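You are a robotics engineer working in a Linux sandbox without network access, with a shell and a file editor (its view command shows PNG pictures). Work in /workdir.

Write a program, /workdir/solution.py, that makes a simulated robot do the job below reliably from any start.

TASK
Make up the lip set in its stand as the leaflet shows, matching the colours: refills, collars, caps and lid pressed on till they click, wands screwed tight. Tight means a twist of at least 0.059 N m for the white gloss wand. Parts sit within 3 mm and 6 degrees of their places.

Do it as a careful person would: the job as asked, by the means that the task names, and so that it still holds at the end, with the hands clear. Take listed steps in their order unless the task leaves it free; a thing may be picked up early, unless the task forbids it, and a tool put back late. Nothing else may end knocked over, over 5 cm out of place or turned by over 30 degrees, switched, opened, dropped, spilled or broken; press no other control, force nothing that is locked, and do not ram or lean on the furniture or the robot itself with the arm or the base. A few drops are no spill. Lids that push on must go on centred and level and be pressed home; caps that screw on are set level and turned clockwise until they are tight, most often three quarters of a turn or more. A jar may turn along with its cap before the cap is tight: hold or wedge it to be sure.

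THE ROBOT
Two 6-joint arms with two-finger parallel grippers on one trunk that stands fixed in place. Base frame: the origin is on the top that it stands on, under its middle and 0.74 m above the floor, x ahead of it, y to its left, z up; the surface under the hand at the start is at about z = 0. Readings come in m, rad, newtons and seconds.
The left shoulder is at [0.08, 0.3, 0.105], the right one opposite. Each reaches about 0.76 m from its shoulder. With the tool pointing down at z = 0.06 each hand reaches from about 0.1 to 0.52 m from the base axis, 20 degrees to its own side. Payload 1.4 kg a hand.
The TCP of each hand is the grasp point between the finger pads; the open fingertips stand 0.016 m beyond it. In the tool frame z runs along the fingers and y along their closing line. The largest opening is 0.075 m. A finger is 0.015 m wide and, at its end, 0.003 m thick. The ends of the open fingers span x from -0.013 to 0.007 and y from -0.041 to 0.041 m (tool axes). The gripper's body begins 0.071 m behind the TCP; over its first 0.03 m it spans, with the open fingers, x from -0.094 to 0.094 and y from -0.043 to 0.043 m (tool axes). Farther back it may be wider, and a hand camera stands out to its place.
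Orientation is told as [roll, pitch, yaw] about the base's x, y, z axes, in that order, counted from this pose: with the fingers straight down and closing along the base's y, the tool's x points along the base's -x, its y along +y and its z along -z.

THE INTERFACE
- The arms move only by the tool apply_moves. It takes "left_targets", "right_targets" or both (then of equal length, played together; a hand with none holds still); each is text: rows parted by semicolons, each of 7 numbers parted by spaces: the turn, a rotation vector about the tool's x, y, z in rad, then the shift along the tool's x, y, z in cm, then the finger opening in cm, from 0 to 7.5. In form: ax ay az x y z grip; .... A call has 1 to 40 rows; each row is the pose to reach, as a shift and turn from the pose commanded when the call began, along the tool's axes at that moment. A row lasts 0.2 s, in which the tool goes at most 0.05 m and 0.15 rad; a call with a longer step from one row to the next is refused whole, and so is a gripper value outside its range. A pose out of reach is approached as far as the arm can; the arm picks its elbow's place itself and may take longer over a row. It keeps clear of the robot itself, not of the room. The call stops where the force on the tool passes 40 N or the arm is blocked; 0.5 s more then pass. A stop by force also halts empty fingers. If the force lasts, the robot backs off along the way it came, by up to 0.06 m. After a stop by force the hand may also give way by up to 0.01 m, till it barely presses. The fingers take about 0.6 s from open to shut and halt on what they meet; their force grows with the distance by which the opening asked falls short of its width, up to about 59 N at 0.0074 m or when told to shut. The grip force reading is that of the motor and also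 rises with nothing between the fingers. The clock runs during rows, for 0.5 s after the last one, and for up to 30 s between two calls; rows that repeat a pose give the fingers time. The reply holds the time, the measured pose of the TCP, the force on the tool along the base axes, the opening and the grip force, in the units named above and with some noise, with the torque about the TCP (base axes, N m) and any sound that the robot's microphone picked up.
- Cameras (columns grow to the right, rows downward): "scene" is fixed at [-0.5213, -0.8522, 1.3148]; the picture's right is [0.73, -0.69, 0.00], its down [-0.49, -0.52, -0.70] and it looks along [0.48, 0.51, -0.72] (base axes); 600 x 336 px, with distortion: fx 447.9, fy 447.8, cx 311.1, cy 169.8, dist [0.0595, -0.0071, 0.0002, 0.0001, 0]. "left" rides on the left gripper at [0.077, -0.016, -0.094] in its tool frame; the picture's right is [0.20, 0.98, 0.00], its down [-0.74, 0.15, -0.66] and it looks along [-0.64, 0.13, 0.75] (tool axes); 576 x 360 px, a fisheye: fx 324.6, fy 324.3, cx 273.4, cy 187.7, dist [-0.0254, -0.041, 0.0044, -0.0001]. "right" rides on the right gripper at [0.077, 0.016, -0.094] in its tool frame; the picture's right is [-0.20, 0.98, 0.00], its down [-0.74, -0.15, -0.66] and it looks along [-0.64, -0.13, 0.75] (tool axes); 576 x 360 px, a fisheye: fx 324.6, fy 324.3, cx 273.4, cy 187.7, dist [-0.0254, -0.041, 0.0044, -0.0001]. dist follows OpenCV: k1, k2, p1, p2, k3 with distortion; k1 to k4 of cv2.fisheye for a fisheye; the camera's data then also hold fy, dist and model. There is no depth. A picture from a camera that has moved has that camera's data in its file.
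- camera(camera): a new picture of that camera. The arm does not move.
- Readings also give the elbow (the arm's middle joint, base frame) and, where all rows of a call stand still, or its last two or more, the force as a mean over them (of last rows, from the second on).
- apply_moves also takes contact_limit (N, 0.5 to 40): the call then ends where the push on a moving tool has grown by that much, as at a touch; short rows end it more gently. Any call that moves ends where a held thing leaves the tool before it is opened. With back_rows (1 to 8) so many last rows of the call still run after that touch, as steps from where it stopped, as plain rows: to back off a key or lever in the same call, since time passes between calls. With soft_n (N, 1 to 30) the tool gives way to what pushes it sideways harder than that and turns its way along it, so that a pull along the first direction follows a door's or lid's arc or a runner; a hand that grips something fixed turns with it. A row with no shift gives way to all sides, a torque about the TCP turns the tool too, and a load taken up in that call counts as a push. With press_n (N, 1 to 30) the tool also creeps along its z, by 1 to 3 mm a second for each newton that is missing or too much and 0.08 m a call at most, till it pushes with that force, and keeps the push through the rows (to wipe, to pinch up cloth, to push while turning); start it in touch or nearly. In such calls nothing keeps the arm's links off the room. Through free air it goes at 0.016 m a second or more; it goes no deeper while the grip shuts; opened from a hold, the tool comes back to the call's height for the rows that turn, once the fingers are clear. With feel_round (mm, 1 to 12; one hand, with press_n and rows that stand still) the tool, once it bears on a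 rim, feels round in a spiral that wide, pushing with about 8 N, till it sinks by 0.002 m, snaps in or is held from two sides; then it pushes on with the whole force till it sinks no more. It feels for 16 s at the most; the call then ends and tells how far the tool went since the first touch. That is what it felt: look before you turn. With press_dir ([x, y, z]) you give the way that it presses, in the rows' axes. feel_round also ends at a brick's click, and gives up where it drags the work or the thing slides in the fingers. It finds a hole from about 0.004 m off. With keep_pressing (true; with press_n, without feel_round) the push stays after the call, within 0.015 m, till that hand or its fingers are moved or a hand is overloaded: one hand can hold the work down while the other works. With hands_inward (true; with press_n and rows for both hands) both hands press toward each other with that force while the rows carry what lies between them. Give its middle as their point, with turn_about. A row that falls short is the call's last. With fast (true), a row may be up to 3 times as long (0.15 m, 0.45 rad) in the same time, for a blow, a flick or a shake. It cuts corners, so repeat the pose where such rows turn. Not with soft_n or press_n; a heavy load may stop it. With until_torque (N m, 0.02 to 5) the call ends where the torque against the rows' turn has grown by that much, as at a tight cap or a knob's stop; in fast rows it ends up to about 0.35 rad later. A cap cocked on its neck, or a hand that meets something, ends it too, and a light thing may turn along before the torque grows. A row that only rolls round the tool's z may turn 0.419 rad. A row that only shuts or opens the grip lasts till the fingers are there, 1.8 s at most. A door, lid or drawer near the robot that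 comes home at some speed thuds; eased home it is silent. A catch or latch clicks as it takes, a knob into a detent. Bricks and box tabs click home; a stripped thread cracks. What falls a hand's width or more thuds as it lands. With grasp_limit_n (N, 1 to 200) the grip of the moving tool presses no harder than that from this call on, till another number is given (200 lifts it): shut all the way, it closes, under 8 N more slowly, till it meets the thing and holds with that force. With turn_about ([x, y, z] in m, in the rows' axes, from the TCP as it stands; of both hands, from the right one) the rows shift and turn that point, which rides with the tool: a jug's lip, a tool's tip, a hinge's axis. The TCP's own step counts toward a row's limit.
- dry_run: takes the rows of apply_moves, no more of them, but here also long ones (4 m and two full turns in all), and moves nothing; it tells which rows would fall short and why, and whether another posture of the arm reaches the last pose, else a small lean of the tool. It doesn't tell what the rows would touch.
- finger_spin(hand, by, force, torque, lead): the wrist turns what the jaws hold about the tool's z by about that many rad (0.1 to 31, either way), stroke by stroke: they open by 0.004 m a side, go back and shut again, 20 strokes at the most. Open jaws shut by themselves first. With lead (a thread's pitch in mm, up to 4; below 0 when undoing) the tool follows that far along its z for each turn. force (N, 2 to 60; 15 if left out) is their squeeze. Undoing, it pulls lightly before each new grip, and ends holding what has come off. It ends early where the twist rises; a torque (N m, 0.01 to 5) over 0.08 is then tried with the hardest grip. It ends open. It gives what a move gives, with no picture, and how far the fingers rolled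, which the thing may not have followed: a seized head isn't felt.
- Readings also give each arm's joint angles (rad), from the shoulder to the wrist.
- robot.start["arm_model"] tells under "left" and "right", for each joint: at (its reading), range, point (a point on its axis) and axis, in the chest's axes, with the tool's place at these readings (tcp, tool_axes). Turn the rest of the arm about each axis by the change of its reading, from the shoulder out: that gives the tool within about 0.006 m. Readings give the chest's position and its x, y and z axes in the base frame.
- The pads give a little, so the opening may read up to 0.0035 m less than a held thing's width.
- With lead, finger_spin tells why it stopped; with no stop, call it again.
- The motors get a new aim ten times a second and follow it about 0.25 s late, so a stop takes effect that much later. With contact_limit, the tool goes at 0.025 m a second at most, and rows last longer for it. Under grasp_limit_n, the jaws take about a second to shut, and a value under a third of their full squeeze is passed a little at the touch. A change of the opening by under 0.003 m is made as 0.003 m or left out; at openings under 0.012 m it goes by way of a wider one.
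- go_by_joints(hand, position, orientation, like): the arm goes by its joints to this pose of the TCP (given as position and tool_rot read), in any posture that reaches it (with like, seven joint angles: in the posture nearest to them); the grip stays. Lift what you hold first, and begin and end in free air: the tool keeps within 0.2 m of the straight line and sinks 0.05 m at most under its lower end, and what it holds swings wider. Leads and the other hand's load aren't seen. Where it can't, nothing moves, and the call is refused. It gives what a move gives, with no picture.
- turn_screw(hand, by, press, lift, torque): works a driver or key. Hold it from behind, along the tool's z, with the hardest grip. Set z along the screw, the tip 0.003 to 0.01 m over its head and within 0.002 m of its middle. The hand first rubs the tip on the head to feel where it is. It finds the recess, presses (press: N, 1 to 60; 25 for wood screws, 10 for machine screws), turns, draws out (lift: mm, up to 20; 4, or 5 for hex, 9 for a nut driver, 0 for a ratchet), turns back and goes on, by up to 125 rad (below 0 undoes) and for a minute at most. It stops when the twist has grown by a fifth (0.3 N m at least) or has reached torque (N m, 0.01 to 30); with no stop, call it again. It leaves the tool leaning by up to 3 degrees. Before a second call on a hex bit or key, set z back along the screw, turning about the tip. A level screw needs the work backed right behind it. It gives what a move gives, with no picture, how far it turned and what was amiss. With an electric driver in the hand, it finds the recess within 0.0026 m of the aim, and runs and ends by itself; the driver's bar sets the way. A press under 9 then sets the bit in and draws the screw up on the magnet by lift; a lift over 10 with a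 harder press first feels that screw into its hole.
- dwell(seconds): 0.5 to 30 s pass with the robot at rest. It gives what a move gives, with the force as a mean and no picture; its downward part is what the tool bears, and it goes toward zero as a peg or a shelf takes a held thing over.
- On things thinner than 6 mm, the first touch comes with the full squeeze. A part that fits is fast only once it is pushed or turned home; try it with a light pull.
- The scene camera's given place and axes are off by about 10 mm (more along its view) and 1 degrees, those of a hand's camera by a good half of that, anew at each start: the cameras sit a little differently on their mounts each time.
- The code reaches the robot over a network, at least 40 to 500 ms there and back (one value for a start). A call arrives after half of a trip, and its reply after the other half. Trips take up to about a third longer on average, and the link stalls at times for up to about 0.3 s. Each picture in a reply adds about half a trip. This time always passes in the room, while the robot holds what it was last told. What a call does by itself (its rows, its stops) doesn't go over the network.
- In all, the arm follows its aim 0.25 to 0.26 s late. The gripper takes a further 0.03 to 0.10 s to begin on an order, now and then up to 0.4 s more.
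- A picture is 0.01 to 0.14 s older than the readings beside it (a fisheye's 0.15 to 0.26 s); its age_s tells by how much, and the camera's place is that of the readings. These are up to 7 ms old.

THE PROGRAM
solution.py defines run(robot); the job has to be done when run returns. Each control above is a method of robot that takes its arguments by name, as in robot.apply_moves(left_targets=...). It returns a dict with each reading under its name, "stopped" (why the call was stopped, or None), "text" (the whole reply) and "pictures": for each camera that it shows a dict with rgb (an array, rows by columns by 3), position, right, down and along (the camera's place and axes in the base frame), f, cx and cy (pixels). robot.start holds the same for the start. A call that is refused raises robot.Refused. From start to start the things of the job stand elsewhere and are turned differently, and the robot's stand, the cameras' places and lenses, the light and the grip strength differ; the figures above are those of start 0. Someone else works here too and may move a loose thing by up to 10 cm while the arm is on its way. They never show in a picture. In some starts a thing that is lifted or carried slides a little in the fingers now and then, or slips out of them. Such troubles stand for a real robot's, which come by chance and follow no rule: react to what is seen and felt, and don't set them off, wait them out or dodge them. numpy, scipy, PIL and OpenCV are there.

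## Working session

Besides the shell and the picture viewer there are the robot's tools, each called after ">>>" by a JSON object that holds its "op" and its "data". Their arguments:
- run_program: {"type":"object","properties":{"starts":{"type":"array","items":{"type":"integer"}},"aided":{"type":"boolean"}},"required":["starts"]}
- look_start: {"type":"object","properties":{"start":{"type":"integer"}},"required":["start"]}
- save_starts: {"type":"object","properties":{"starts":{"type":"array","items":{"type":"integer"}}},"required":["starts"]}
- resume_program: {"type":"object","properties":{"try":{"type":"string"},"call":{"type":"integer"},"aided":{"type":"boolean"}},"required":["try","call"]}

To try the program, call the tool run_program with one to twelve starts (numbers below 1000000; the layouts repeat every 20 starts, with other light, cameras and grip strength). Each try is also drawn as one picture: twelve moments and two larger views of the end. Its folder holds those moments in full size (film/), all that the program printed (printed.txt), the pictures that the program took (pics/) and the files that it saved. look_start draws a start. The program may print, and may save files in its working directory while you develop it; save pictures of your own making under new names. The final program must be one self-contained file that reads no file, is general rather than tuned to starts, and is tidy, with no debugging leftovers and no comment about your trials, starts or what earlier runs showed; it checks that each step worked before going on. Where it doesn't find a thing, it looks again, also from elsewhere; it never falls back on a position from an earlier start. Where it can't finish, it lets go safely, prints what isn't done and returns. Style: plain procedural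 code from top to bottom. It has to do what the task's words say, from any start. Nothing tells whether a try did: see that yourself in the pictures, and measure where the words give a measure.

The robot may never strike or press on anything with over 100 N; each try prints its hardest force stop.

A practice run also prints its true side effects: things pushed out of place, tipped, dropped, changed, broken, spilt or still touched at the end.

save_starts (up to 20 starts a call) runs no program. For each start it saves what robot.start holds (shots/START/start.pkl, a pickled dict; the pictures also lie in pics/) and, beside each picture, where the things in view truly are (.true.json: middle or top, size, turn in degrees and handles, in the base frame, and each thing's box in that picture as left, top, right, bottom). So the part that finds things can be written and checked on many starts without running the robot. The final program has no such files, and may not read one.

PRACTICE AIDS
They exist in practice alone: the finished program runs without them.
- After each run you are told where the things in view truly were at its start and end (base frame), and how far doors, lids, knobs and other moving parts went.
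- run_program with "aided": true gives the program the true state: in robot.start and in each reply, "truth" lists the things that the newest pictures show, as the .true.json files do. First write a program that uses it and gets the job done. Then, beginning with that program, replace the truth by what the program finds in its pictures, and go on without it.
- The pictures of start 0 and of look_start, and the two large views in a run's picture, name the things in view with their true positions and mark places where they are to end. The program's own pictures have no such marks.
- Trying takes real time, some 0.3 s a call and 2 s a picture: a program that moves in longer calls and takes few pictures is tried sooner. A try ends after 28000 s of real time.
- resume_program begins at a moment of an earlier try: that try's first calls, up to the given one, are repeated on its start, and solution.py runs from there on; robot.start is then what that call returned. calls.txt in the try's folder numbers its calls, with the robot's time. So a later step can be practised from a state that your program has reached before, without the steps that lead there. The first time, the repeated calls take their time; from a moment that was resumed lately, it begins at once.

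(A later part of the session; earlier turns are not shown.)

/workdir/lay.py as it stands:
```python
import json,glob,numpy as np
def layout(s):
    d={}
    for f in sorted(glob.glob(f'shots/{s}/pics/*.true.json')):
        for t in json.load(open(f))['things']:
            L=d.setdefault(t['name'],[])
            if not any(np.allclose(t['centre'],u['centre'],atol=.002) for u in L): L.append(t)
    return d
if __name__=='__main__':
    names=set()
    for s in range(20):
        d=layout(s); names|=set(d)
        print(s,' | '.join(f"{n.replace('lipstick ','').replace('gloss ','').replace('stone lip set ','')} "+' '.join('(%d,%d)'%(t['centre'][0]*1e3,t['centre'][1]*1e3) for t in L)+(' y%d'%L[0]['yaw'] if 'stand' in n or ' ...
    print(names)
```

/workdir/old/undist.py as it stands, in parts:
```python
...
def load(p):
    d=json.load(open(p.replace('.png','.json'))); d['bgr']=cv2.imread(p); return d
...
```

```bash
cd /workdir && grep -v "look right\|look left" runs/037_start90/log.txt | head -90; ls runs/037_start90 | head -20; cat t25.py off.py
```

```text
[7 14s] view left [0.23 0.05 0.17] known 4 unsure ['white stand', 'gold cap', 'gold cap', 'white wand']
[9 21s] view left [0.25 0.14 0.17] known 12 unsure ['white wand', 'green pot', 'gold cap', 'gold lid']
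[11 26s] view left [0.26 0.32 0.17] known 13 unsure ['white wand', 'red case', 'orange tube', 'brown tube']
[13 31s] view left [0.29 0.19 0.17] known 13 unsure ['white wand', 'red case', 'orange tube', 'brown tube']
[15 35s] view left [0.29 0.19 0.17] known 13 unsure ['white wand', 'red case', 'orange tube', 'brown tube']
[18 46s] view right [ 0.23 -0.05  0.17] known 13 unsure ['orange tube', 'brown tube', 'teal tube', 'gold collar']
[20 52s] view right [ 0.25 -0.14  0.17] known 20 unsure ['brown tube', 'orange tube', 'teal tube', 'white wand']
[22 57s] view right [ 0.26 -0.32  0.17] known 21 unsure ['white wand']
[24 61s] view right [ 0.29 -0.19  0.17] known 21 unsure []
[24 61s] checkpoint 24
[24 61s] ==== orange tube white stand right tilt 8.00 cost 0.57 spot None
[28 68s] pick h 45.50 miss [-4.42 -2.67  0.93  0.11  1.55 -0.45] sup 0.85
[32 74s] pick h 3.00 miss [ 3.34  3.06 -6.34  0.38 -1.52  0.46] sup 0.70
[35 80s] closed gap 17.50 force 26.60
[36 82s] checkpoint 36
[40 93s] over [-72.74 -71.28   4.15  -2.75   1.57  12.51] in hand [ 6.63 -6.17  1.65  1.33  0.05  0.91] sup 0.74 0.47
[44 99s]   hover [-85.28 -89.5   -6.     3.1   -3.31   7.12] sup 0.76 0.51 ERR [51.85  5.85 -0.43] tilt 7
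[45 106s]    slid [-57.22 -58.41  -5.54  -2.11   2.18  -1.44] [0.7, -0.5, 1.3]
[46 109s]    righted [-7.86 -5.61 -4.82 -0.36  0.56 -6.22] [-0.3, -0.4, -2.1]
[47 109s]    seen [-10.95 -19.32  -2.89   0.84   0.29  -6.32] 0.64 0.49 ERR [51.09  6.2   0.42] tilt 1
[47 109s] ENTERED orange tube 0
[48 111s]    sink F 1.50 short 12.15 off [-0.52 -3.    2.73  0.84  0.71] F [-4.7, -6.8, -1.9] None  
[49 112s]    sink F 1.50 short 6.97 off [ 1.47 -3.2  -1.06  0.37 -0.19] F [0.0, -0.3, 2.7] None  
[50 114s]    sink F 1.50 short 1.23 off [-0.6  -4.07  2.7   1.16  0.73] F [1.8, 1.6, 2.4] None  
[51 115s]    sink F 1.50 short -0.16 off [-0.59 -4.11 -1.3   0.39 -0.33] F [1.6, 2.6, 7.9] None  
[52 116s]    sink F 1.50 short -0.36 off [-0.55 -4.1   0.69  1.03  0.63] F [0.8, 2.3, 8.6] None  
[53 118s]    sink F 3 short -0.66 off [-0.59 -4.09  0.69  0.85  0.03] F [2.1, 2.8, 11.2] None  
[54 119s]    eased 0.30 [-0.4, -1.9, 0.6]
[55 119s]   pressed 0.70 0.69 ERR [51.87  6.88  0.45] tilt 1
[59 126s] left tube [   -3.91   -11.25 -1578.1      0.12    -0.1      0.56] 0.80 ERR [51.9   5.94  0.3 ] tilt 0
[59 126s] checkpoint 59
[60 129s] ==== brown tube white stand right tilt 8.00 cost 0.38 spot None
[64 139s] pick h 45.50 miss [ 0.51  5.54 12.91 -0.57  0.18  2.12] sup 0.84
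[66 142s] pick h 3.00 miss [ 0.88 -5.43  6.95 -1.04 -0.19 -0.77] sup 0.65
[70 150s] closed gap 17.50 force 25.70
[71 152s] checkpoint 71
[75 161s] SETBACK the white stand is not where it was
[75 161s] checkpoint 75
[78 170s] view right [ 0.23 -0.05  0.2 ] known 21 unsure []
[78 170s] checkpoint 78
[82 177s] over [-108.86 -125.5    -1.72   -2.86    8.05   53.19] in hand [ -2.32 -12.08   4.38   0.43  -0.12   0.04] sup 0.80 0.94
[94 204s]   hover [-137.74 -149.34   -0.98    0.54   -0.8    59.06] sup 0.78 0.95 ERR [0.36 0.15 4.02] tilt 11
[95 210s]    slid [-83.67 -82.93   2.11  -3.87   3.25  49.49] [-2.9, -3.2, 27.7]
[96 213s]    righted [-21.29 -18.51  -1.25  -2.61   1.7   56.78] [-2.4, -1.3, 5.5]
[97 213s]    seen [-15.92 -18.68   0.63  -2.6    2.7   54.  ] 0.79 0.94 ERR [-0.7   0.16 -0.26] tilt 1
[107 237s]   hover [-150.65 -151.89   -1.33    1.76   -3.79   60.38] sup 0.79 0.94 ERR [0.69 0.58 4.25] tilt 11
[108 243s]    slid [-95.13 -85.24   0.99  -2.79   0.22  50.51] [-3.3, -2.4, 28.8]
[109 246s]    righted [ -9.51 -21.47  -1.61  -1.62  -1.41  56.93] [-1.5, -1.1, 5.3]
[110 246s]    seen [ -1.65 -17.29  -0.44  -1.58  -0.37  53.78] 0.81 0.95 ERR [-0.23  0.67 -0.48] tilt 0
[120 270s]   hover [-154.31 -163.21    3.12    1.73   -6.6    60.92] sup 0.55 0.94 ERR [ 0.42 -0.56  4.7 ] tilt 11
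[121 276s]    slid [-98.52 -92.96   4.03  -2.89  -2.9   50.14] [-4.6, -4.3, 26.2]
[122 279s]    righted [-18.91 -16.71   1.82  -1.07  -4.51  56.24] [-3.1, -1.7, 4.4]
[123 279s]    seen [ -8.15 -15.97   0.73  -0.71  -4.46  53.48] 0.52 0.97 ERR [ 0.47  0.05 -0.78] tilt 1
[133 303s]   hover [-157.63 -158.29    3.75    4.32   -6.7    60.55] sup 0.63 0.94 ERR [0.05 1.18 4.33] tilt 11
[134 310s]    slid [-112.89  -84.01    6.83   -1.26   -5.57   50.16] [-3.9, -2.3, 25.9]
[135 312s]    righted [ -6.64 -27.45   1.42   1.36  -6.51  55.76] [-0.9, -0.1, 6.6]
[136 312s]    seen [  4.4  -21.23   0.16   0.63  -5.95  53.64] 0.69 0.95 ERR [-0.72  0.42 -0.62] tilt 0
[146 336s]   hover [-154.69 -130.91   13.74    3.69  -15.78   37.65] sup 0.67 0.94 ERR [-0.85  0.69  3.6 ] tilt 11
[147 342s]    slid [-116.72  -68.35   18.46    0.53  -18.52   14.72] [-0.1, -1.1, 9.4]
[148 345s]    righted [ 24.56   6.86  -5.58  -2.78 -16.43   3.44] [-2.2, -2.8, -2.5]
[149 345s]    seen [ 25.57  21.25  -7.97  -4.9  -17.13   1.51] 0.78 0.87 ERR [-0.33  0.03 -0.76] tilt 2
[159 364s]   hover [-120.96  -84.02   -6.35    1.73  -22.15    2.03] sup 0.68 0.85 ERR [-0.28 -0.5  -0.63] tilt 9
[160 370s]    slid [-119.72  -53.84   -7.54   -4.88  -22.12   -0.05] [1.8, -0.3, 5.0]
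[161 372s]    righted [  2.06 -13.09  10.06  -2.95 -22.77  -1.48] [0.3, -1.3, 0.5]
[162 372s]    seen [ -1.28 -24.47  10.15  -3.16 -22.83   1.37] 0.71 0.80 ERR [ 0.3  -0.43  1.11] tilt 1
[172 391s]   hover [-130.06  -93.61   -2.13    3.18  -21.95    5.56] sup 0.69 0.83 ERR [ 0.05 -0.5  -0.19] tilt 9
[173 398s]    slid [-124.8   -62.62   -1.57   -2.24  -22.17    0.12] [-0.2, -3.7, 3.7]
[174 400s]    righted [  9.3   -8.2    7.39  -2.26 -21.15  -0.96] [1.4, 0.6, 0.8]
[175 400s]    seen [  7.86  -3.19   6.27  -3.69 -21.27   0.96] 0.73 0.81 ERR [ 0.07 -1.29  0.71] tilt 0
[185 419s]   hover [-131.59  -94.05  -13.26    4.05  -20.76    8.62] sup 0.73 0.85 ERR [-0.33 -0.77 -0.14] tilt 9
[186 425s]    slid [-127.12  -62.88  -14.81   -1.11  -22.6     0.49] [1.8, -1.4, 3.0]
[187 428s]    righted [  6.92 -11.75   5.3   -0.41 -21.97  -0.84] [0.4, -0.7, 0.4]
[188 428s]    seen [  6.14 -22.99   7.29  -0.19 -21.82   0.9 ] 0.74 0.83 ERR [ 0.22 -0.52  0.64] tilt 0
[190 431s] SETBACK the brown tube would not go in
[190 431s] checkpoint 190
[200 454s] put down [ 1.6   3.69 -0.71 -0.46  0.65  0.22]
[204 460s] ==== brown tube white stand right tilt 8.00 cost 0.49 spot None
[208 466s] pick h 45.50 miss [ 0.85 -4.78  4.68 -1.98 -2.37 -0.34] sup 0.78
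[210 469s] pick h 3.00 miss [ -1.8  -10.75   5.21  -0.85   1.08  -1.21] sup 0.69
[212 474s] closed gap 17.50 force 26.90
[213 476s] checkpoint 213
[217 485s] over [ -99.18 -125.26    1.39   -2.33    9.61   53.17] in hand [ 7.73  7.77  4.28 -0.11  0.2  -2.19] sup 0.69 0.95
[229 512s]   hover [-152.99 -153.61   -0.26    3.02   -3.4    60.88] sup 0.70 0.95 ERR [0.08 0.7  4.72] tilt 11
[230 518s]    slid [-99.51 -85.28   1.93  -1.05  -0.35  50.58] [-4.2, -1.9, 26.9]
[231 521s]    righted [ -8.59 -20.35  -1.11   0.57  -2.08  56.83] [-1.5, -0.8, 5.0]
[232 521s]    seen [  5.58 -15.47  -3.88   0.03  -1.01  54.39] 0.76 0.95 ERR [-0.52 -0.55  0.13] tilt 0
[242 545s]   hover [-152.57 -152.21    6.88    3.15   -5.28   61.43] sup 0.61 0.95 ERR [-0.04  0.1   5.28] tilt 11
[243 552s]    slid [-101.31  -85.23   10.77   -0.23   -3.49   50.99] [-3.5, -3.8, 26.2]
[244 554s]    righted [ -4.21 -21.55  -0.96   1.79  -5.48  56.69] [1.3, 1.1, 7.3]
[245 554s]    seen [ 11.05 -36.12  -2.88   3.    -4.37  54.08] 0.72 0.96 ERR [-0.25  0.04 -0.2 ] tilt 1
calls.pkl
calls.txt
film
film.png
log.txt
pics
pre0007.pkl
pre0009.pkl
pre0011.pkl
pre0013.pkl
pre0015.pkl
pre0018.pkl
pre0020.pkl
pre0022.pkl
pre0024.pkl
pre0026.pkl
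pre0028.pkl
pre0032.pkl
pre0038.pkl
pre0040.pkl
from off import *
ims=[]; x0,y0,x1,y1=map(int,sys.argv[1:5]); box=(576-x1,360-y1,576-x0,360-y0)
for a in sys.argv[5:]:
    run,n=a.split(':'); n=int(n); pic=replay(run,n); look(pic.arm,pic); im=overlay(pic,s=4,box=box); cv2.putText(im,a,(5,22),0,.7,(0,255,255),2); ims.append(im)
while len(ims)%2: ims.append(0*ims[0])
im=np.vstack([np.hstack(ims[i:i+2]) for i in range(0,len(ims),2)]); k=min(1,1700/im.shape[1]); cv2.imwrite('v/a.png',cv2.resize(im,None,fx=k,fy=k,interpolation=cv2.INTER_AREA))
import pickle,time,sys,glob,os
SRC=sorted(glob.glob('src/[a-z]_*.py'))+['src/dev.py']
for f in SRC: exec(compile(open(f).read(),f,'exec'))
from lay import layout
np.set_printoptions(precision=2,suppress=True,linewidth=200)
def truth(s):
    d=layout(s%20); out=[]
    def P(t,dx=0,dy=0):
        y=t['yaw']*DEG; return upright([*t['centre'][:2],t['foot_top_z'][0]],y)@pose((dx,dy,0))
    out.append(('stand','stone',P(d['stone lip set stand'][0])))
    for c in COLOURS['tube']:
        t=d[f'{c} gloss tube'][0]; out+=[('tube',c,P(t)),('collar','gold',P(t,0,.07)),('wand','white',raised(P(t,0,-.072),.006))]
    for c in COLOURS['case']:
        t=d[f'{c} lipstick case'][0]; out+=[('case',c,P(t)),('refill',c,P(d[f'{c} lipstick refill'][0])),('cap','gold',P(t,0,-.14))]
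    t=d['green balm pot'][0]; out+=[('pot','green',P(t)),('lid','gold',P(t,0,-.09))]
    return out
def seed(s):
    for k,c,T in truth(s):
        t=new_thing(k,c,T,[0,0,.01,.0005,.0005,.0002]); t.sunk_to={'wand':.043,'refill':.008}.get(k,0)
def overlay(pic,things=None,s=2,box=None):
    box=box or (0,0,576,360); x0,y0,x1,y1=box
    im=cv2.resize((255*(pic.rgb[y0:y1,x0:x1,::-1]/255.)**.75).astype(np.uint8),None,fx=s,fy=s,interpolation=cv2.INTER_CUBIC)
    for t,e in visible_group(pic,things or world.things):
        uv=drawn(pic,t,e)[0]; col=(255,255,0) if t.kind=='arm' or t.support>=.35 else (0,0,255)
        for u,v in uv: cv2.circle(im,(int((u-x0+.5)*s*8),int((v-y0+.5)*s*8)),7,col,-1,cv2.LINE_AA,3)
    return np.ascontiguousarray(im[::-1,::-1])
def survey_pics(s,run='010'):
    st,C=pickle.load(open(f'runs/{run}_start{s}/calls.pkl','rb')); wake(Bag(start=st))
    def gen():
        for n,k,r in C:
            if n=='camera':
                arm=world.arms[k['camera']=='right']; yield take_picture(arm,r['pictures'][arm.name])
            else:
                q=[a.q.copy() for a in world.arms]; read(r)
                for a,b in zip(world.arms,q): a.side_of_play=np.where(abs(a.q-b)>.01,np.sign(a.q-b),a.side_of_play)
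    return gen()
STARTS=[20,21,22,23,24,25,27,28,30,33,35,36]

def ordered_pics(s,order,run='010'):
    st,C=pickle.load(open(f'runs/{run}_start{s}/calls.pkl','rb')); wake(Bag(start=st)); V=[]; last=None
    for n,k,r in C:
        if n=='camera': V.append((world.arms[k['camera']=='right'],r,last))
        else: last=r
    def gen():
        for i in order:
            arm,r,last=V[i]; q=arm.q.copy(); rr=dict(world.reply); rr.update({k:v for k,v in last.items() if k.startswith(arm.name)}); read(rr)
            arm.side_of_play=np.where(abs(arm.q-q)>.01,np.sign(arm.q-q),arm.side_of_play)
            yield i,take_picture(arm,r['pictures'][arm.name])
    return gen()
def gauge_errors(T):
    pairs=[]
    for t in world.things:
        P=min((P for k,cc,P in T if k==t.kind and (k=='stand' or cc==t.colour)),key=lambda P:norm(P[:2,3]-place_of(t)[:2,3])); pairs.append((t,place_of(t)[:2,3],P[:2,3]))
    A=np.array([p[1] for p in pairs]); B=np.array([p[2] for p in pairs]); w=np.ones(len(A))
    for _ in range(5):
        a,b=np.average(A,0,w),np.average(B,0,w); za=(A-a)@[1,1j]; zb=(B-b)@[1,1j]; r=(w*zb*za.conj()).sum(); d=abs(za*r/abs(r)-zb); w=1/(1+(d/.004)**2)
    return [(p[0],x) for p,x in zip(pairs,d)],norm(a-b)

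from raw import picfile
def replay(run,n):
    """State before the look at call n, and its picture."""
    world.__dict__.clear(); world.__dict__.update(pickle.load(open(f'runs/{run}/pre%04d.pkl'%n,'rb'))); world.cov=world.cov.astype(float); world.keep_states=False
    f,c=picfile(run,n); name=c[1]['camera']; shot=dict(c[2]['pictures'][name]); shot['rgb']=cv2.imread(f)[...,::-1].copy(); world.reply=c[2]
    return take_picture(world.arms[name=='right'],shot)
```

```bash
cd /workdir && head -30 runs/037_start90/log.txt | cut -c1-200; python t25.py 0 0 576 360 037_start90:7 037_start90:9 037_start90:18 037_start90:20 037_start90:38 037_start90:40
```

```text
[7 14s]       look left share 1.00  missing [] held  cpu 0.05
[7 14s] view left [0.23 0.05 0.17] known 4 unsure ['white stand', 'gold cap', 'gold cap', 'white wand']
[9 21s]       look left share 0.93  missing [] held  cpu 0.07
[9 21s] view left [0.25 0.14 0.17] known 12 unsure ['white wand', 'green pot', 'gold cap', 'gold lid']
[11 26s]       look left share 0.77  missing [] held  cpu 0.15
[11 26s] view left [0.26 0.32 0.17] known 13 unsure ['white wand', 'red case', 'orange tube', 'brown tube']
[13 31s]       look left share 0.79  missing [] held  cpu 0.13
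[13 31s] view left [0.29 0.19 0.17] known 13 unsure ['white wand', 'red case', 'orange tube', 'brown tube']
[15 35s]       look left share 0.79  missing [] held  cpu 0.13
[15 35s] view left [0.29 0.19 0.17] known 13 unsure ['white wand', 'red case', 'orange tube', 'brown tube']
[18 46s]       look right share 0.79  missing [] held  cpu 0.16
[18 46s] view right [ 0.23 -0.05  0.17] known 13 unsure ['orange tube', 'brown tube', 'teal tube', 'gold collar']
[20 52s]       look right share 0.90  missing [] held  cpu 0.09
[20 52s] view right [ 0.25 -0.14  0.17] known 20 unsure ['brown tube', 'orange tube', 'teal tube', 'white wand']
[22 57s]       look right share 0.88  missing [] held  cpu 0.16
[22 57s] view right [ 0.26 -0.32  0.17] known 21 unsure ['white wand']
[24 61s]       look right share 0.86  missing [] held  cpu 0.19
[24 61s] view right [ 0.29 -0.19  0.17] known 21 unsure []
[24 61s] checkpoint 24
[24 61s] ==== orange tube white stand right tilt 8.00 cost 0.57 spot None
[26 64s]       look right share 0.87  missing [] held  cpu 0.13
[28 68s]       look right share 0.85  missing [] held  cpu 0.12
[28 68s] pick h 45.50 miss [-4.42 -2.67  0.93  0.11  1.55 -0.45] sup 0.85
[32 74s]       look right share 0.77  missing [] held  cpu 0.12
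[32 74s] pick h 3.00 miss [ 3.34  3.06 -6.34  0.38 -1.52  0.46] sup 0.70
[35 80s] closed gap 17.50 force 26.60
[36 82s] checkpoint 36
[38 89s]       look right share 0.61  missing [] held 0.69 cpu 0.22
[40 93s]       look right share 0.56  missing [] held 0.74 cpu 0.15
[40 93s] over [-72.74 -71.28   4.15  -2.75   1.57  12.51] in hand [ 6.63 -6.17  1.65  1.33  0.05  0.91] sup 0.74 0.47
```

View /workdir/v/a.png

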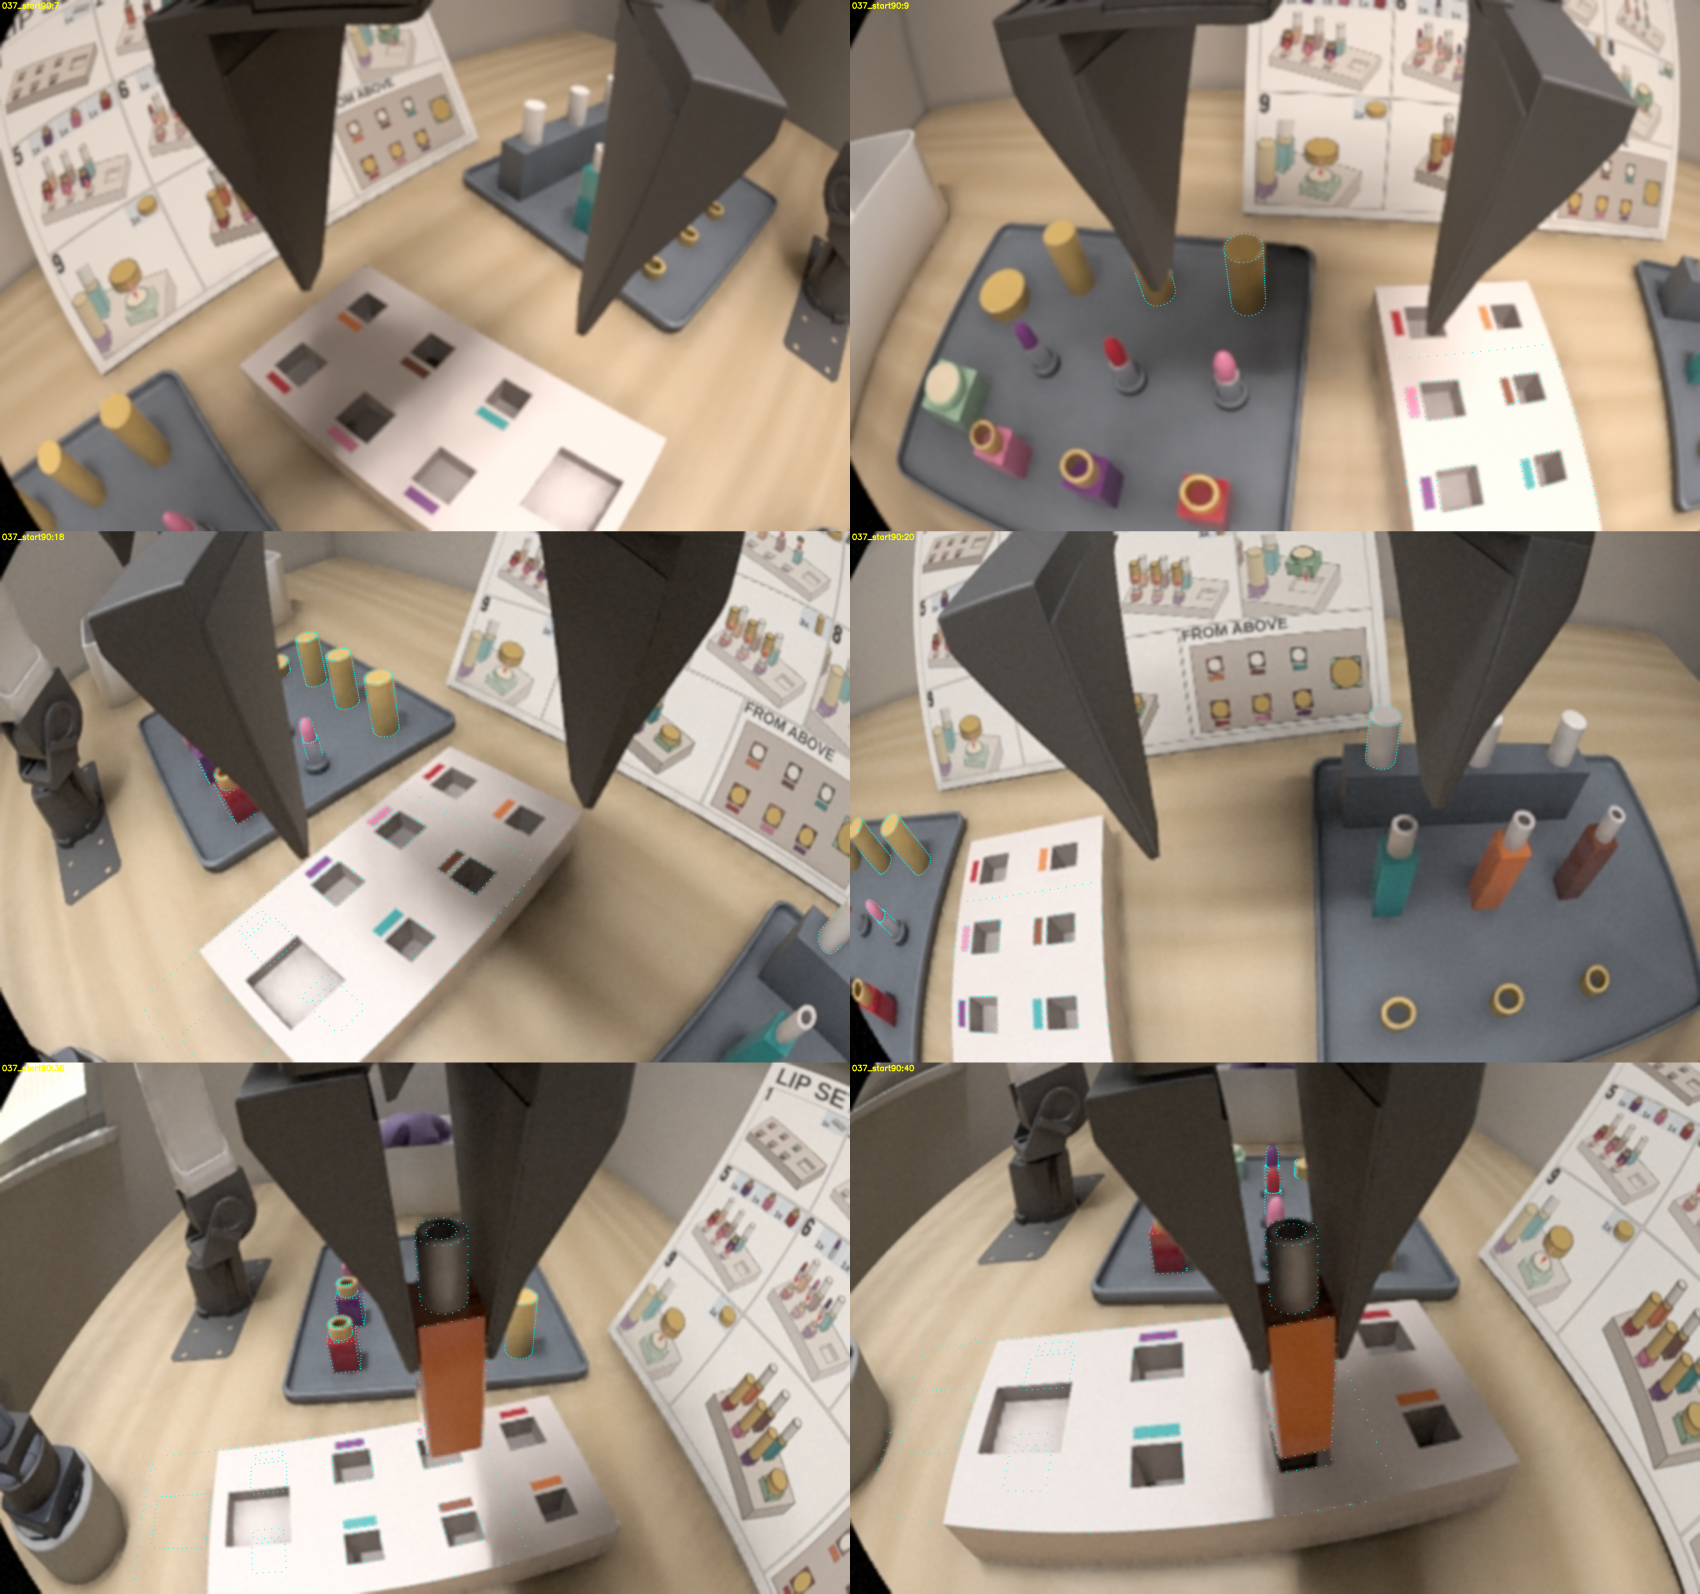

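```bash
cd /workdir && grep -n "==== white wand" runs/037_start98/log.txt | head -3; awk '/==== white wand/{f=1} f' runs/037_start98/log.txt | grep -v "sink F" | cut -c1-190 | head -110
```

```text
212:[249 379s] ==== white wand orange tube right tilt 8.00 cost 0.06 spot None
[249 379s] ==== white wand orange tube right tilt 8.00 cost 0.06 spot None
[251 382s]       look right share 0.98  missing [] held  cpu 0.09
[253 384s]       look right share 0.93  missing [] held  cpu 0.10
[253 384s] pick h 27.40 miss [ 6.07 -5.17  1.5   0.39 -1.14 -2.87] sup 0.94
[256 388s]       look right share 0.95  missing [] held  cpu 0.09
[256 388s] pick h 3.00 miss [-0.15  1.33  1.03 -0.52 -0.21  1.81] sup 0.91
[259 392s] closed gap 16.70 force 26.40
[260 395s] checkpoint 260
[262 399s]       look right share 0.86  missing [] held 0.92 cpu 0.25
[264 402s]       look right share 0.84  missing [] held 0.97 cpu 0.25
[264 402s] over [ 2.71 -0.8  -0.92 -0.08  0.83 12.57] in hand [ 4.25  8.6   0.18 -0.72  0.09  0.25] sup 0.97 0.87
[266 403s]       look right share 0.85  missing [] held 0.95 cpu 0.22
[268 407s]   hover [-0.32  0.03 -0.2   0.98 -0.1   6.63] sup 0.95 0.85 ERR [ 0.76  0.83 -0.42] tilt 0
[269 411s]    slid [-0.51 39.56  0.33 -0.17  0.18 -4.7 ] [-1.6, -0.8, 0.4]
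[270 413s]    righted [-2.47  0.18  0.36  0.23 -0.01 -8.75] [0.7, 0.5, 0.1]
[271 413s]       look right share 0.83  missing [] held 0.98 cpu 0.23
[271 413s]    seen [-1.04 -0.7  -1.05  0.05  0.22 -8.83] 0.98 0.80 ERR [ 1.07  1.21 -0.88] tilt 0
[271 413s] ENTERED white wand 0
[283 426s]    eased -1.35 [-0.1, 0.2, 3.0]
[284 426s]       look right share 0.81  missing [] held 0.91 cpu 0.20
[284 426s]   pressed -0.95 0.91 ERR [ 0.99 -0.01 -1.  ] tilt 0
[288 430s]       look right share 0.83  missing [] held  cpu 0.17
[288 430s] left wand [  -3.61   -4.61 -433.53   -0.03    0.     -0.81] 0.78 ERR [ 0.   -0.11 -0.86] tilt 0
[288 430s] checkpoint 288
[289 432s] stroke plan left 1.43 12.00 0.00
[294 445s]       look left share 0.88  missing [] held  cpu 0.25
[294 445s] pick h 27.40 miss [ 6.71 -3.24  7.35 -2.37 -0.35 -0.62] sup 0.89
[299 451s]       look left share 0.83  missing [] held  cpu 0.18
[299 451s] pick h 3.00 miss [-15.12  10.26  -1.4    2.49   2.18   1.55] sup 0.77
[303 456s]       look left share 0.85  missing [] held  cpu 0.20
[306 464s]   stroke [0.12 0.09] lag [  5.74   6.77 -13.62  22.76  18.36   7.21] short -0.76 0.94 ERR [ 0.98  0.84 -0.81] tilt 4
[310 471s]       look left share 0.88  missing [] held  cpu 0.22
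[317 483s]   stroke [ 0.12 -0.09] lag [  8.7  -21.71  37.54 -36.55 131.72 576.42] short -1.42 0.91 ERR [ 0.08  1.75 -0.47] tilt 3
[321 491s]       look left share 0.88  missing [] held  cpu 0.26
[328 504s]   stroke [0.11 0.1 ] lag [ 6.22 -0.62  5.04 10.06 21.86 30.27] short -1.71 0.91 ERR [ 1.98  0.37 -0.76] tilt 4
[332 511s]       look left share 0.89  missing [] held  cpu 0.24
[338 523s]   stroke [0.1  0.07] lag [ 6.23  1.   -1.28 16.17 15.25  3.82] short -2.07 0.97 ERR [ 1.96  0.7  -0.12] tilt 4
[342 530s]       look left share 0.87  missing [] held  cpu 0.22
[345 535s] SETBACK the fingers missed the wand
[345 535s] checkpoint 345
[348 540s] stroke plan left 1.43 12.00 0.00
[351 544s]       look left share 0.88  missing [] held  cpu 0.22
[351 544s] pick h 27.40 miss [ 5.76 -2.42  1.04  0.   -2.45 -0.14] sup 0.78
[353 546s]       look left share 0.85  missing [] held  cpu 0.21
[353 546s] pick h 3.00 miss [ 3.54 -0.72  1.13  1.13 -0.5  -1.09] sup 0.85
[356 549s]       look left share 0.87  missing [] held  cpu 0.21
[360 558s]   stroke [0.1  0.06] lag [ 9.15  5.03 -6.89 14.53 10.92  7.64] short -2.63 0.91 ERR [1.87 0.94 0.32] tilt 4
[364 564s]       look left share 0.88  missing [] held  cpu 0.22
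[368 573s]   stroke [0.13 0.11] lag [ 7.81  3.57 -3.72 15.51 20.68  7.11] short -2.97 0.88 ERR [ 1.88  0.86 -0.02] tilt 4
[372 580s]       look left share 0.88  missing [] held  cpu 0.26
[378 591s]   stroke [0.11 0.12] lag [ 4.88 -0.67 -0.94 21.02 18.01  6.  ] short -3.45 0.90 ERR [0.73 0.71 0.49] tilt 4
[382 598s]       look left share 0.88  missing [] held  cpu 0.22
[383 601s] SETBACK the fingers missed the wand
[383 601s] checkpoint 383
[386 606s] stroke plan left 1.43 12.00 0.00
[388 608s]       look left share 0.88  missing [] held  cpu 0.21
[390 610s]       look left share 0.88  missing [] held  cpu 0.22
[390 610s] pick h 27.40 miss [10.85 -2.68  4.82  1.18 -0.93 -3.61] sup 0.77
[394 615s]       look left share 0.87  missing [] held  cpu 0.21
[394 615s] pick h 3.00 miss [ 2.57  2.46  2.46  1.42 -0.39 -0.28] sup 0.86
[397 618s]       look left share 0.87  missing [] held  cpu 0.21
[401 627s]   stroke [ 0.11 -0.1 ] lag [ 10.57 -15.83  19.53   7.75  55.69 107.34] short -4.06 0.85 ERR [ 1.71  1.03 -0.11] tilt 4
[405 634s]       look left share 0.86  missing [] held  cpu 0.22
[410 642s] SETBACK the fingers missed the wand
[410 642s] checkpoint 410
[413 647s] stroke plan left 1.43 12.00 0.00
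[415 649s]       look left share 0.87  missing [] held  cpu 0.20
[417 651s]       look left share 0.87  missing [] held  cpu 0.21
[417 651s] pick h 27.40 miss [ 9.7   1.62  4.1   0.74 -1.91 -2.61] sup 0.69
[419 653s]       look left share 0.86  missing [] held  cpu 0.20
[419 653s] pick h 3.00 miss [  8.49   1.64 -12.05   1.37  -2.09  -0.37] sup 0.84
[423 658s]       look left share 0.87  missing [] held  cpu 0.20
[428 668s]   stroke [-0.02  0.06] lag [ 7.09  7.56 -4.21 19.68 -1.95 15.08] short -4.57 0.84 ERR [-1.23  1.9   0.38] tilt 4
[432 675s]       look left share 0.87  missing [] held  cpu 0.20
[437 683s] SETBACK the fingers missed the wand
[437 683s] checkpoint 437
[440 688s] stroke plan left 1.43 12.00 0.00
[442 690s]       look left share 0.88  missing [] held  cpu 0.19
[445 693s]       look left share 0.88  missing [] held  cpu 0.20
[445 693s] pick h 27.40 miss [ 7.21  3.15  6.61  1.96 -2.42 -0.24] sup 0.80
[447 695s]       look left share 0.87  missing [] held  cpu 0.18
[447 695s] pick h 3.00 miss [ 5.45  0.41 -9.42  0.91 -1.26 -0.93] sup 0.94
[450 699s]       look left share 0.86  missing [] held  cpu 0.18
[457 712s]   stroke [-0.08  0.09] lag [ 4.12  8.17  1.95 14.65  2.94 36.45] short -5.12 0.88 ERR [-1.21  1.97 -0.17] tilt 4
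[461 719s]       look left share 0.87  missing [] held  cpu 0.21
[467 731s]   stroke [-0.07  0.12] lag [ 7.42  4.46  7.17 13.95 -4.82 24.2 ] short -5.27 0.94 ERR [-1.17  1.96 -0.32] tilt 4
[471 738s]       look left share 0.86  missing [] held  cpu 0.21
[478 750s]   stroke [0.23 0.17] lag [  7.42 -10.03  20.34 -23.2    2.08  30.52] short -4.15 0.93 ERR [1.1  0.86 0.74] tilt 0
[482 757s]       look left share 0.87  missing [] held  cpu 0.19
[486 766s]   stroke [-0.03  0.09] lag [ 5.    5.08 12.23  5.02 -1.44 17.13] short -5.07 0.92 ERR [-1.12  2.05 -0.13] tilt 4
[490 773s]       look left share 0.87  missing [] held  cpu 0.20
[494 782s]   stroke [-0.02  0.06] lag [ 4.2   4.76 10.24  9.38 -1.26 24.54] short -5.20 0.92 ERR [-1.22  1.99 -0.25] tilt 4
[498 788s]       look left share 0.85  missing [] held  cpu 0.18
[503 799s]   stroke [-0.07  0.05] lag [ 4.18  5.8  -4.96 33.49  7.72 -5.7 ] short -4.10 0.77 ERR [-0.03  1.79  0.8 ] tilt 4
[507 806s]       look left share 0.86  missing [] held  cpu 0.20
[512 816s]   stroke [-0.03  0.04] lag [ 5.53  1.81 13.24  2.18 -1.13 21.71] short -5.12 0.89 ERR [-1.21  2.04 -0.17] tilt 4
[516 823s]       look left share 0.85  missing [] held  cpu 0.20
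[521 834s]   stroke [-0.07  0.07] lag [ 6.79  4.62 -4.34 27.6  14.76 29.58] short -3.97 0.86 ERR [-0.13  1.79  0.93] tilt 4
[525 841s]       look left share 0.87  missing [] held  cpu 0.20
[530 851s]   stroke [-0.05  0.07] lag [ 7.03  0.69  0.5  25.19 17.65 18.02] short -5.38 0.94 ERR [-1.22  1.05 -0.44] tilt 4
[534 858s]       look left share 0.85  missing [] held  cpu 0.19
[541 871s]   stroke [-0.07  0.1 ] lag [ 8.63 -1.05  1.52 22.25 23.63 27.82] short -4.29 0.88 ERR [-0.06  1.83  0.61] tilt 4
[545 878s]       look left share 0.87  missing [] held  cpu 0.19
[551 890s]   stroke [-0.07  0.07] lag [ 3.9  11.85 -3.88 20.03  1.35 18.63] short -5.40 0.92 ERR [-1.19  2.08 -0.45] tilt 4
[555 896s]       look left share 0.86  missing [] held  cpu 0.20
[561 908s]   stroke [-0.11  0.1 ] lag [ 7.7  -2.23  6.08 24.6  19.97 24.46] short -5.45 0.92 ERR [-1.16  0.93 -0.5 ] tilt 4
[565 915s]       look left share 0.87  missing [] held  cpu 0.19
[568 923s]   stroke [-0.03  0.08] lag [ 6.08 12.89 -4.9  27.8   0.78  8.32] short -5.33 0.88 ERR [-1.26  2.03 -0.39] tilt 4
[572 929s]       look left share 0.87  missing [] held  cpu 0.21
[579 943s]   stroke [-0.06  0.06] lag [ 8.32 -5.8  12.9  17.04  8.85  6.66] short -5.39 0.90 ERR [-1.24  0.93 -0.44] tilt 4
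```

```bash
cd /workdir && cat > t50.py <<'EOF'
import pickle,sys,numpy as np
np.set_printoptions(precision=3,suppress=True,linewidth=200)
run,a,b,arm=sys.argv[1],int(sys.argv[2]),int(sys.argv[3]),sys.argv[4]
st,C=pickle.load(open(f'runs/{run}/calls.pkl','rb'))
for n in range(a,b+1):
    name,k,r=C[n-1]
    rows=k.get(f'{arm}_targets','')
    t=r.get('truth'); t=t['things'] if isinstance(t,dict) else t
    w=[x for x in t or [] if any(s in x['name'] for s in sys.argv[5:])]
    print(n,name,len(rows.split(';')),'t %.1f'%r['time_s'],'pos',np.array(r[f'{arm}_position']),'rot',np.array(r[f'{arm}_tool_rot']),'gap',r[f'{arm}_finger_gap'],'F',r[f'{arm}_ft_force'],'M',r[f'{arm}_moment'],r['stopped'],[ (x['name'],np.round(np.array(x['centre'])*1e3).astype(int).tolist(),x['yaw'],x['tilt']) for x in w if name=='camera'], [l for l in r['text'].split('\n') if 'hear' in l or 'sound' in l])
EOF
python t50.py 037_start98 299 345 left "orange gloss"; sed -n '/def screw_tight/,/^$/p' src/f_work.py | head -3; tail -5 runs/037_start98/log.txt | cut -c1-200
```

```text
def screw_tight(colour):
    """Turns a tube's wand till it resists a whole stroke by well over the twist that counts as tight."""
    wand = fitted('wand', colour)
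[898 1518s]   stroke [-0.07  0.05] lag [ 4.73  9.65  0.93 12.45 -6.66 17.4 ] short -5.40 0.93 ERR [-1.17  1.09 -0.45] tilt 4
[902 1524s]       look left share 0.85  missing [] held  cpu 0.20
[906 1531s] SETBACK the fingers missed the wand
[906 1531s] checkpoint 906
[910 1542s] checkpoint 910Traceback (most recent call last):
  File "/workdir/t50.py", line 10, in <module>
    print(n,name,len(rows.split(';')),'t %.1f'%r['time_s'],'pos',np.array(r[f'{arm}_position']),'rot',np.array(r[f'{arm}_tool_rot']),'gap',r[f'{arm}_finger_gap'],'F',r[f'{arm}_ft_force'],'M',r[f'{arm}_moment'],r['stopped'],[ (x['name'],np.round(np.array(x['centre'])*1e3).astype(int).tolist(),x['yaw'],x['tilt']) for x in w if name=='camera'], [l for l in r['text'].split('\n') if 'hear' in l or 'sound' in l])
                                               ~^^^^^^^^^^
KeyError: 'time_s'
```

```bash
cd /workdir && python t25.py 100 0 476 360 037_start98:303 037_start98:310 037_start98:342 037_start98:432
```

```text
(no output)
```

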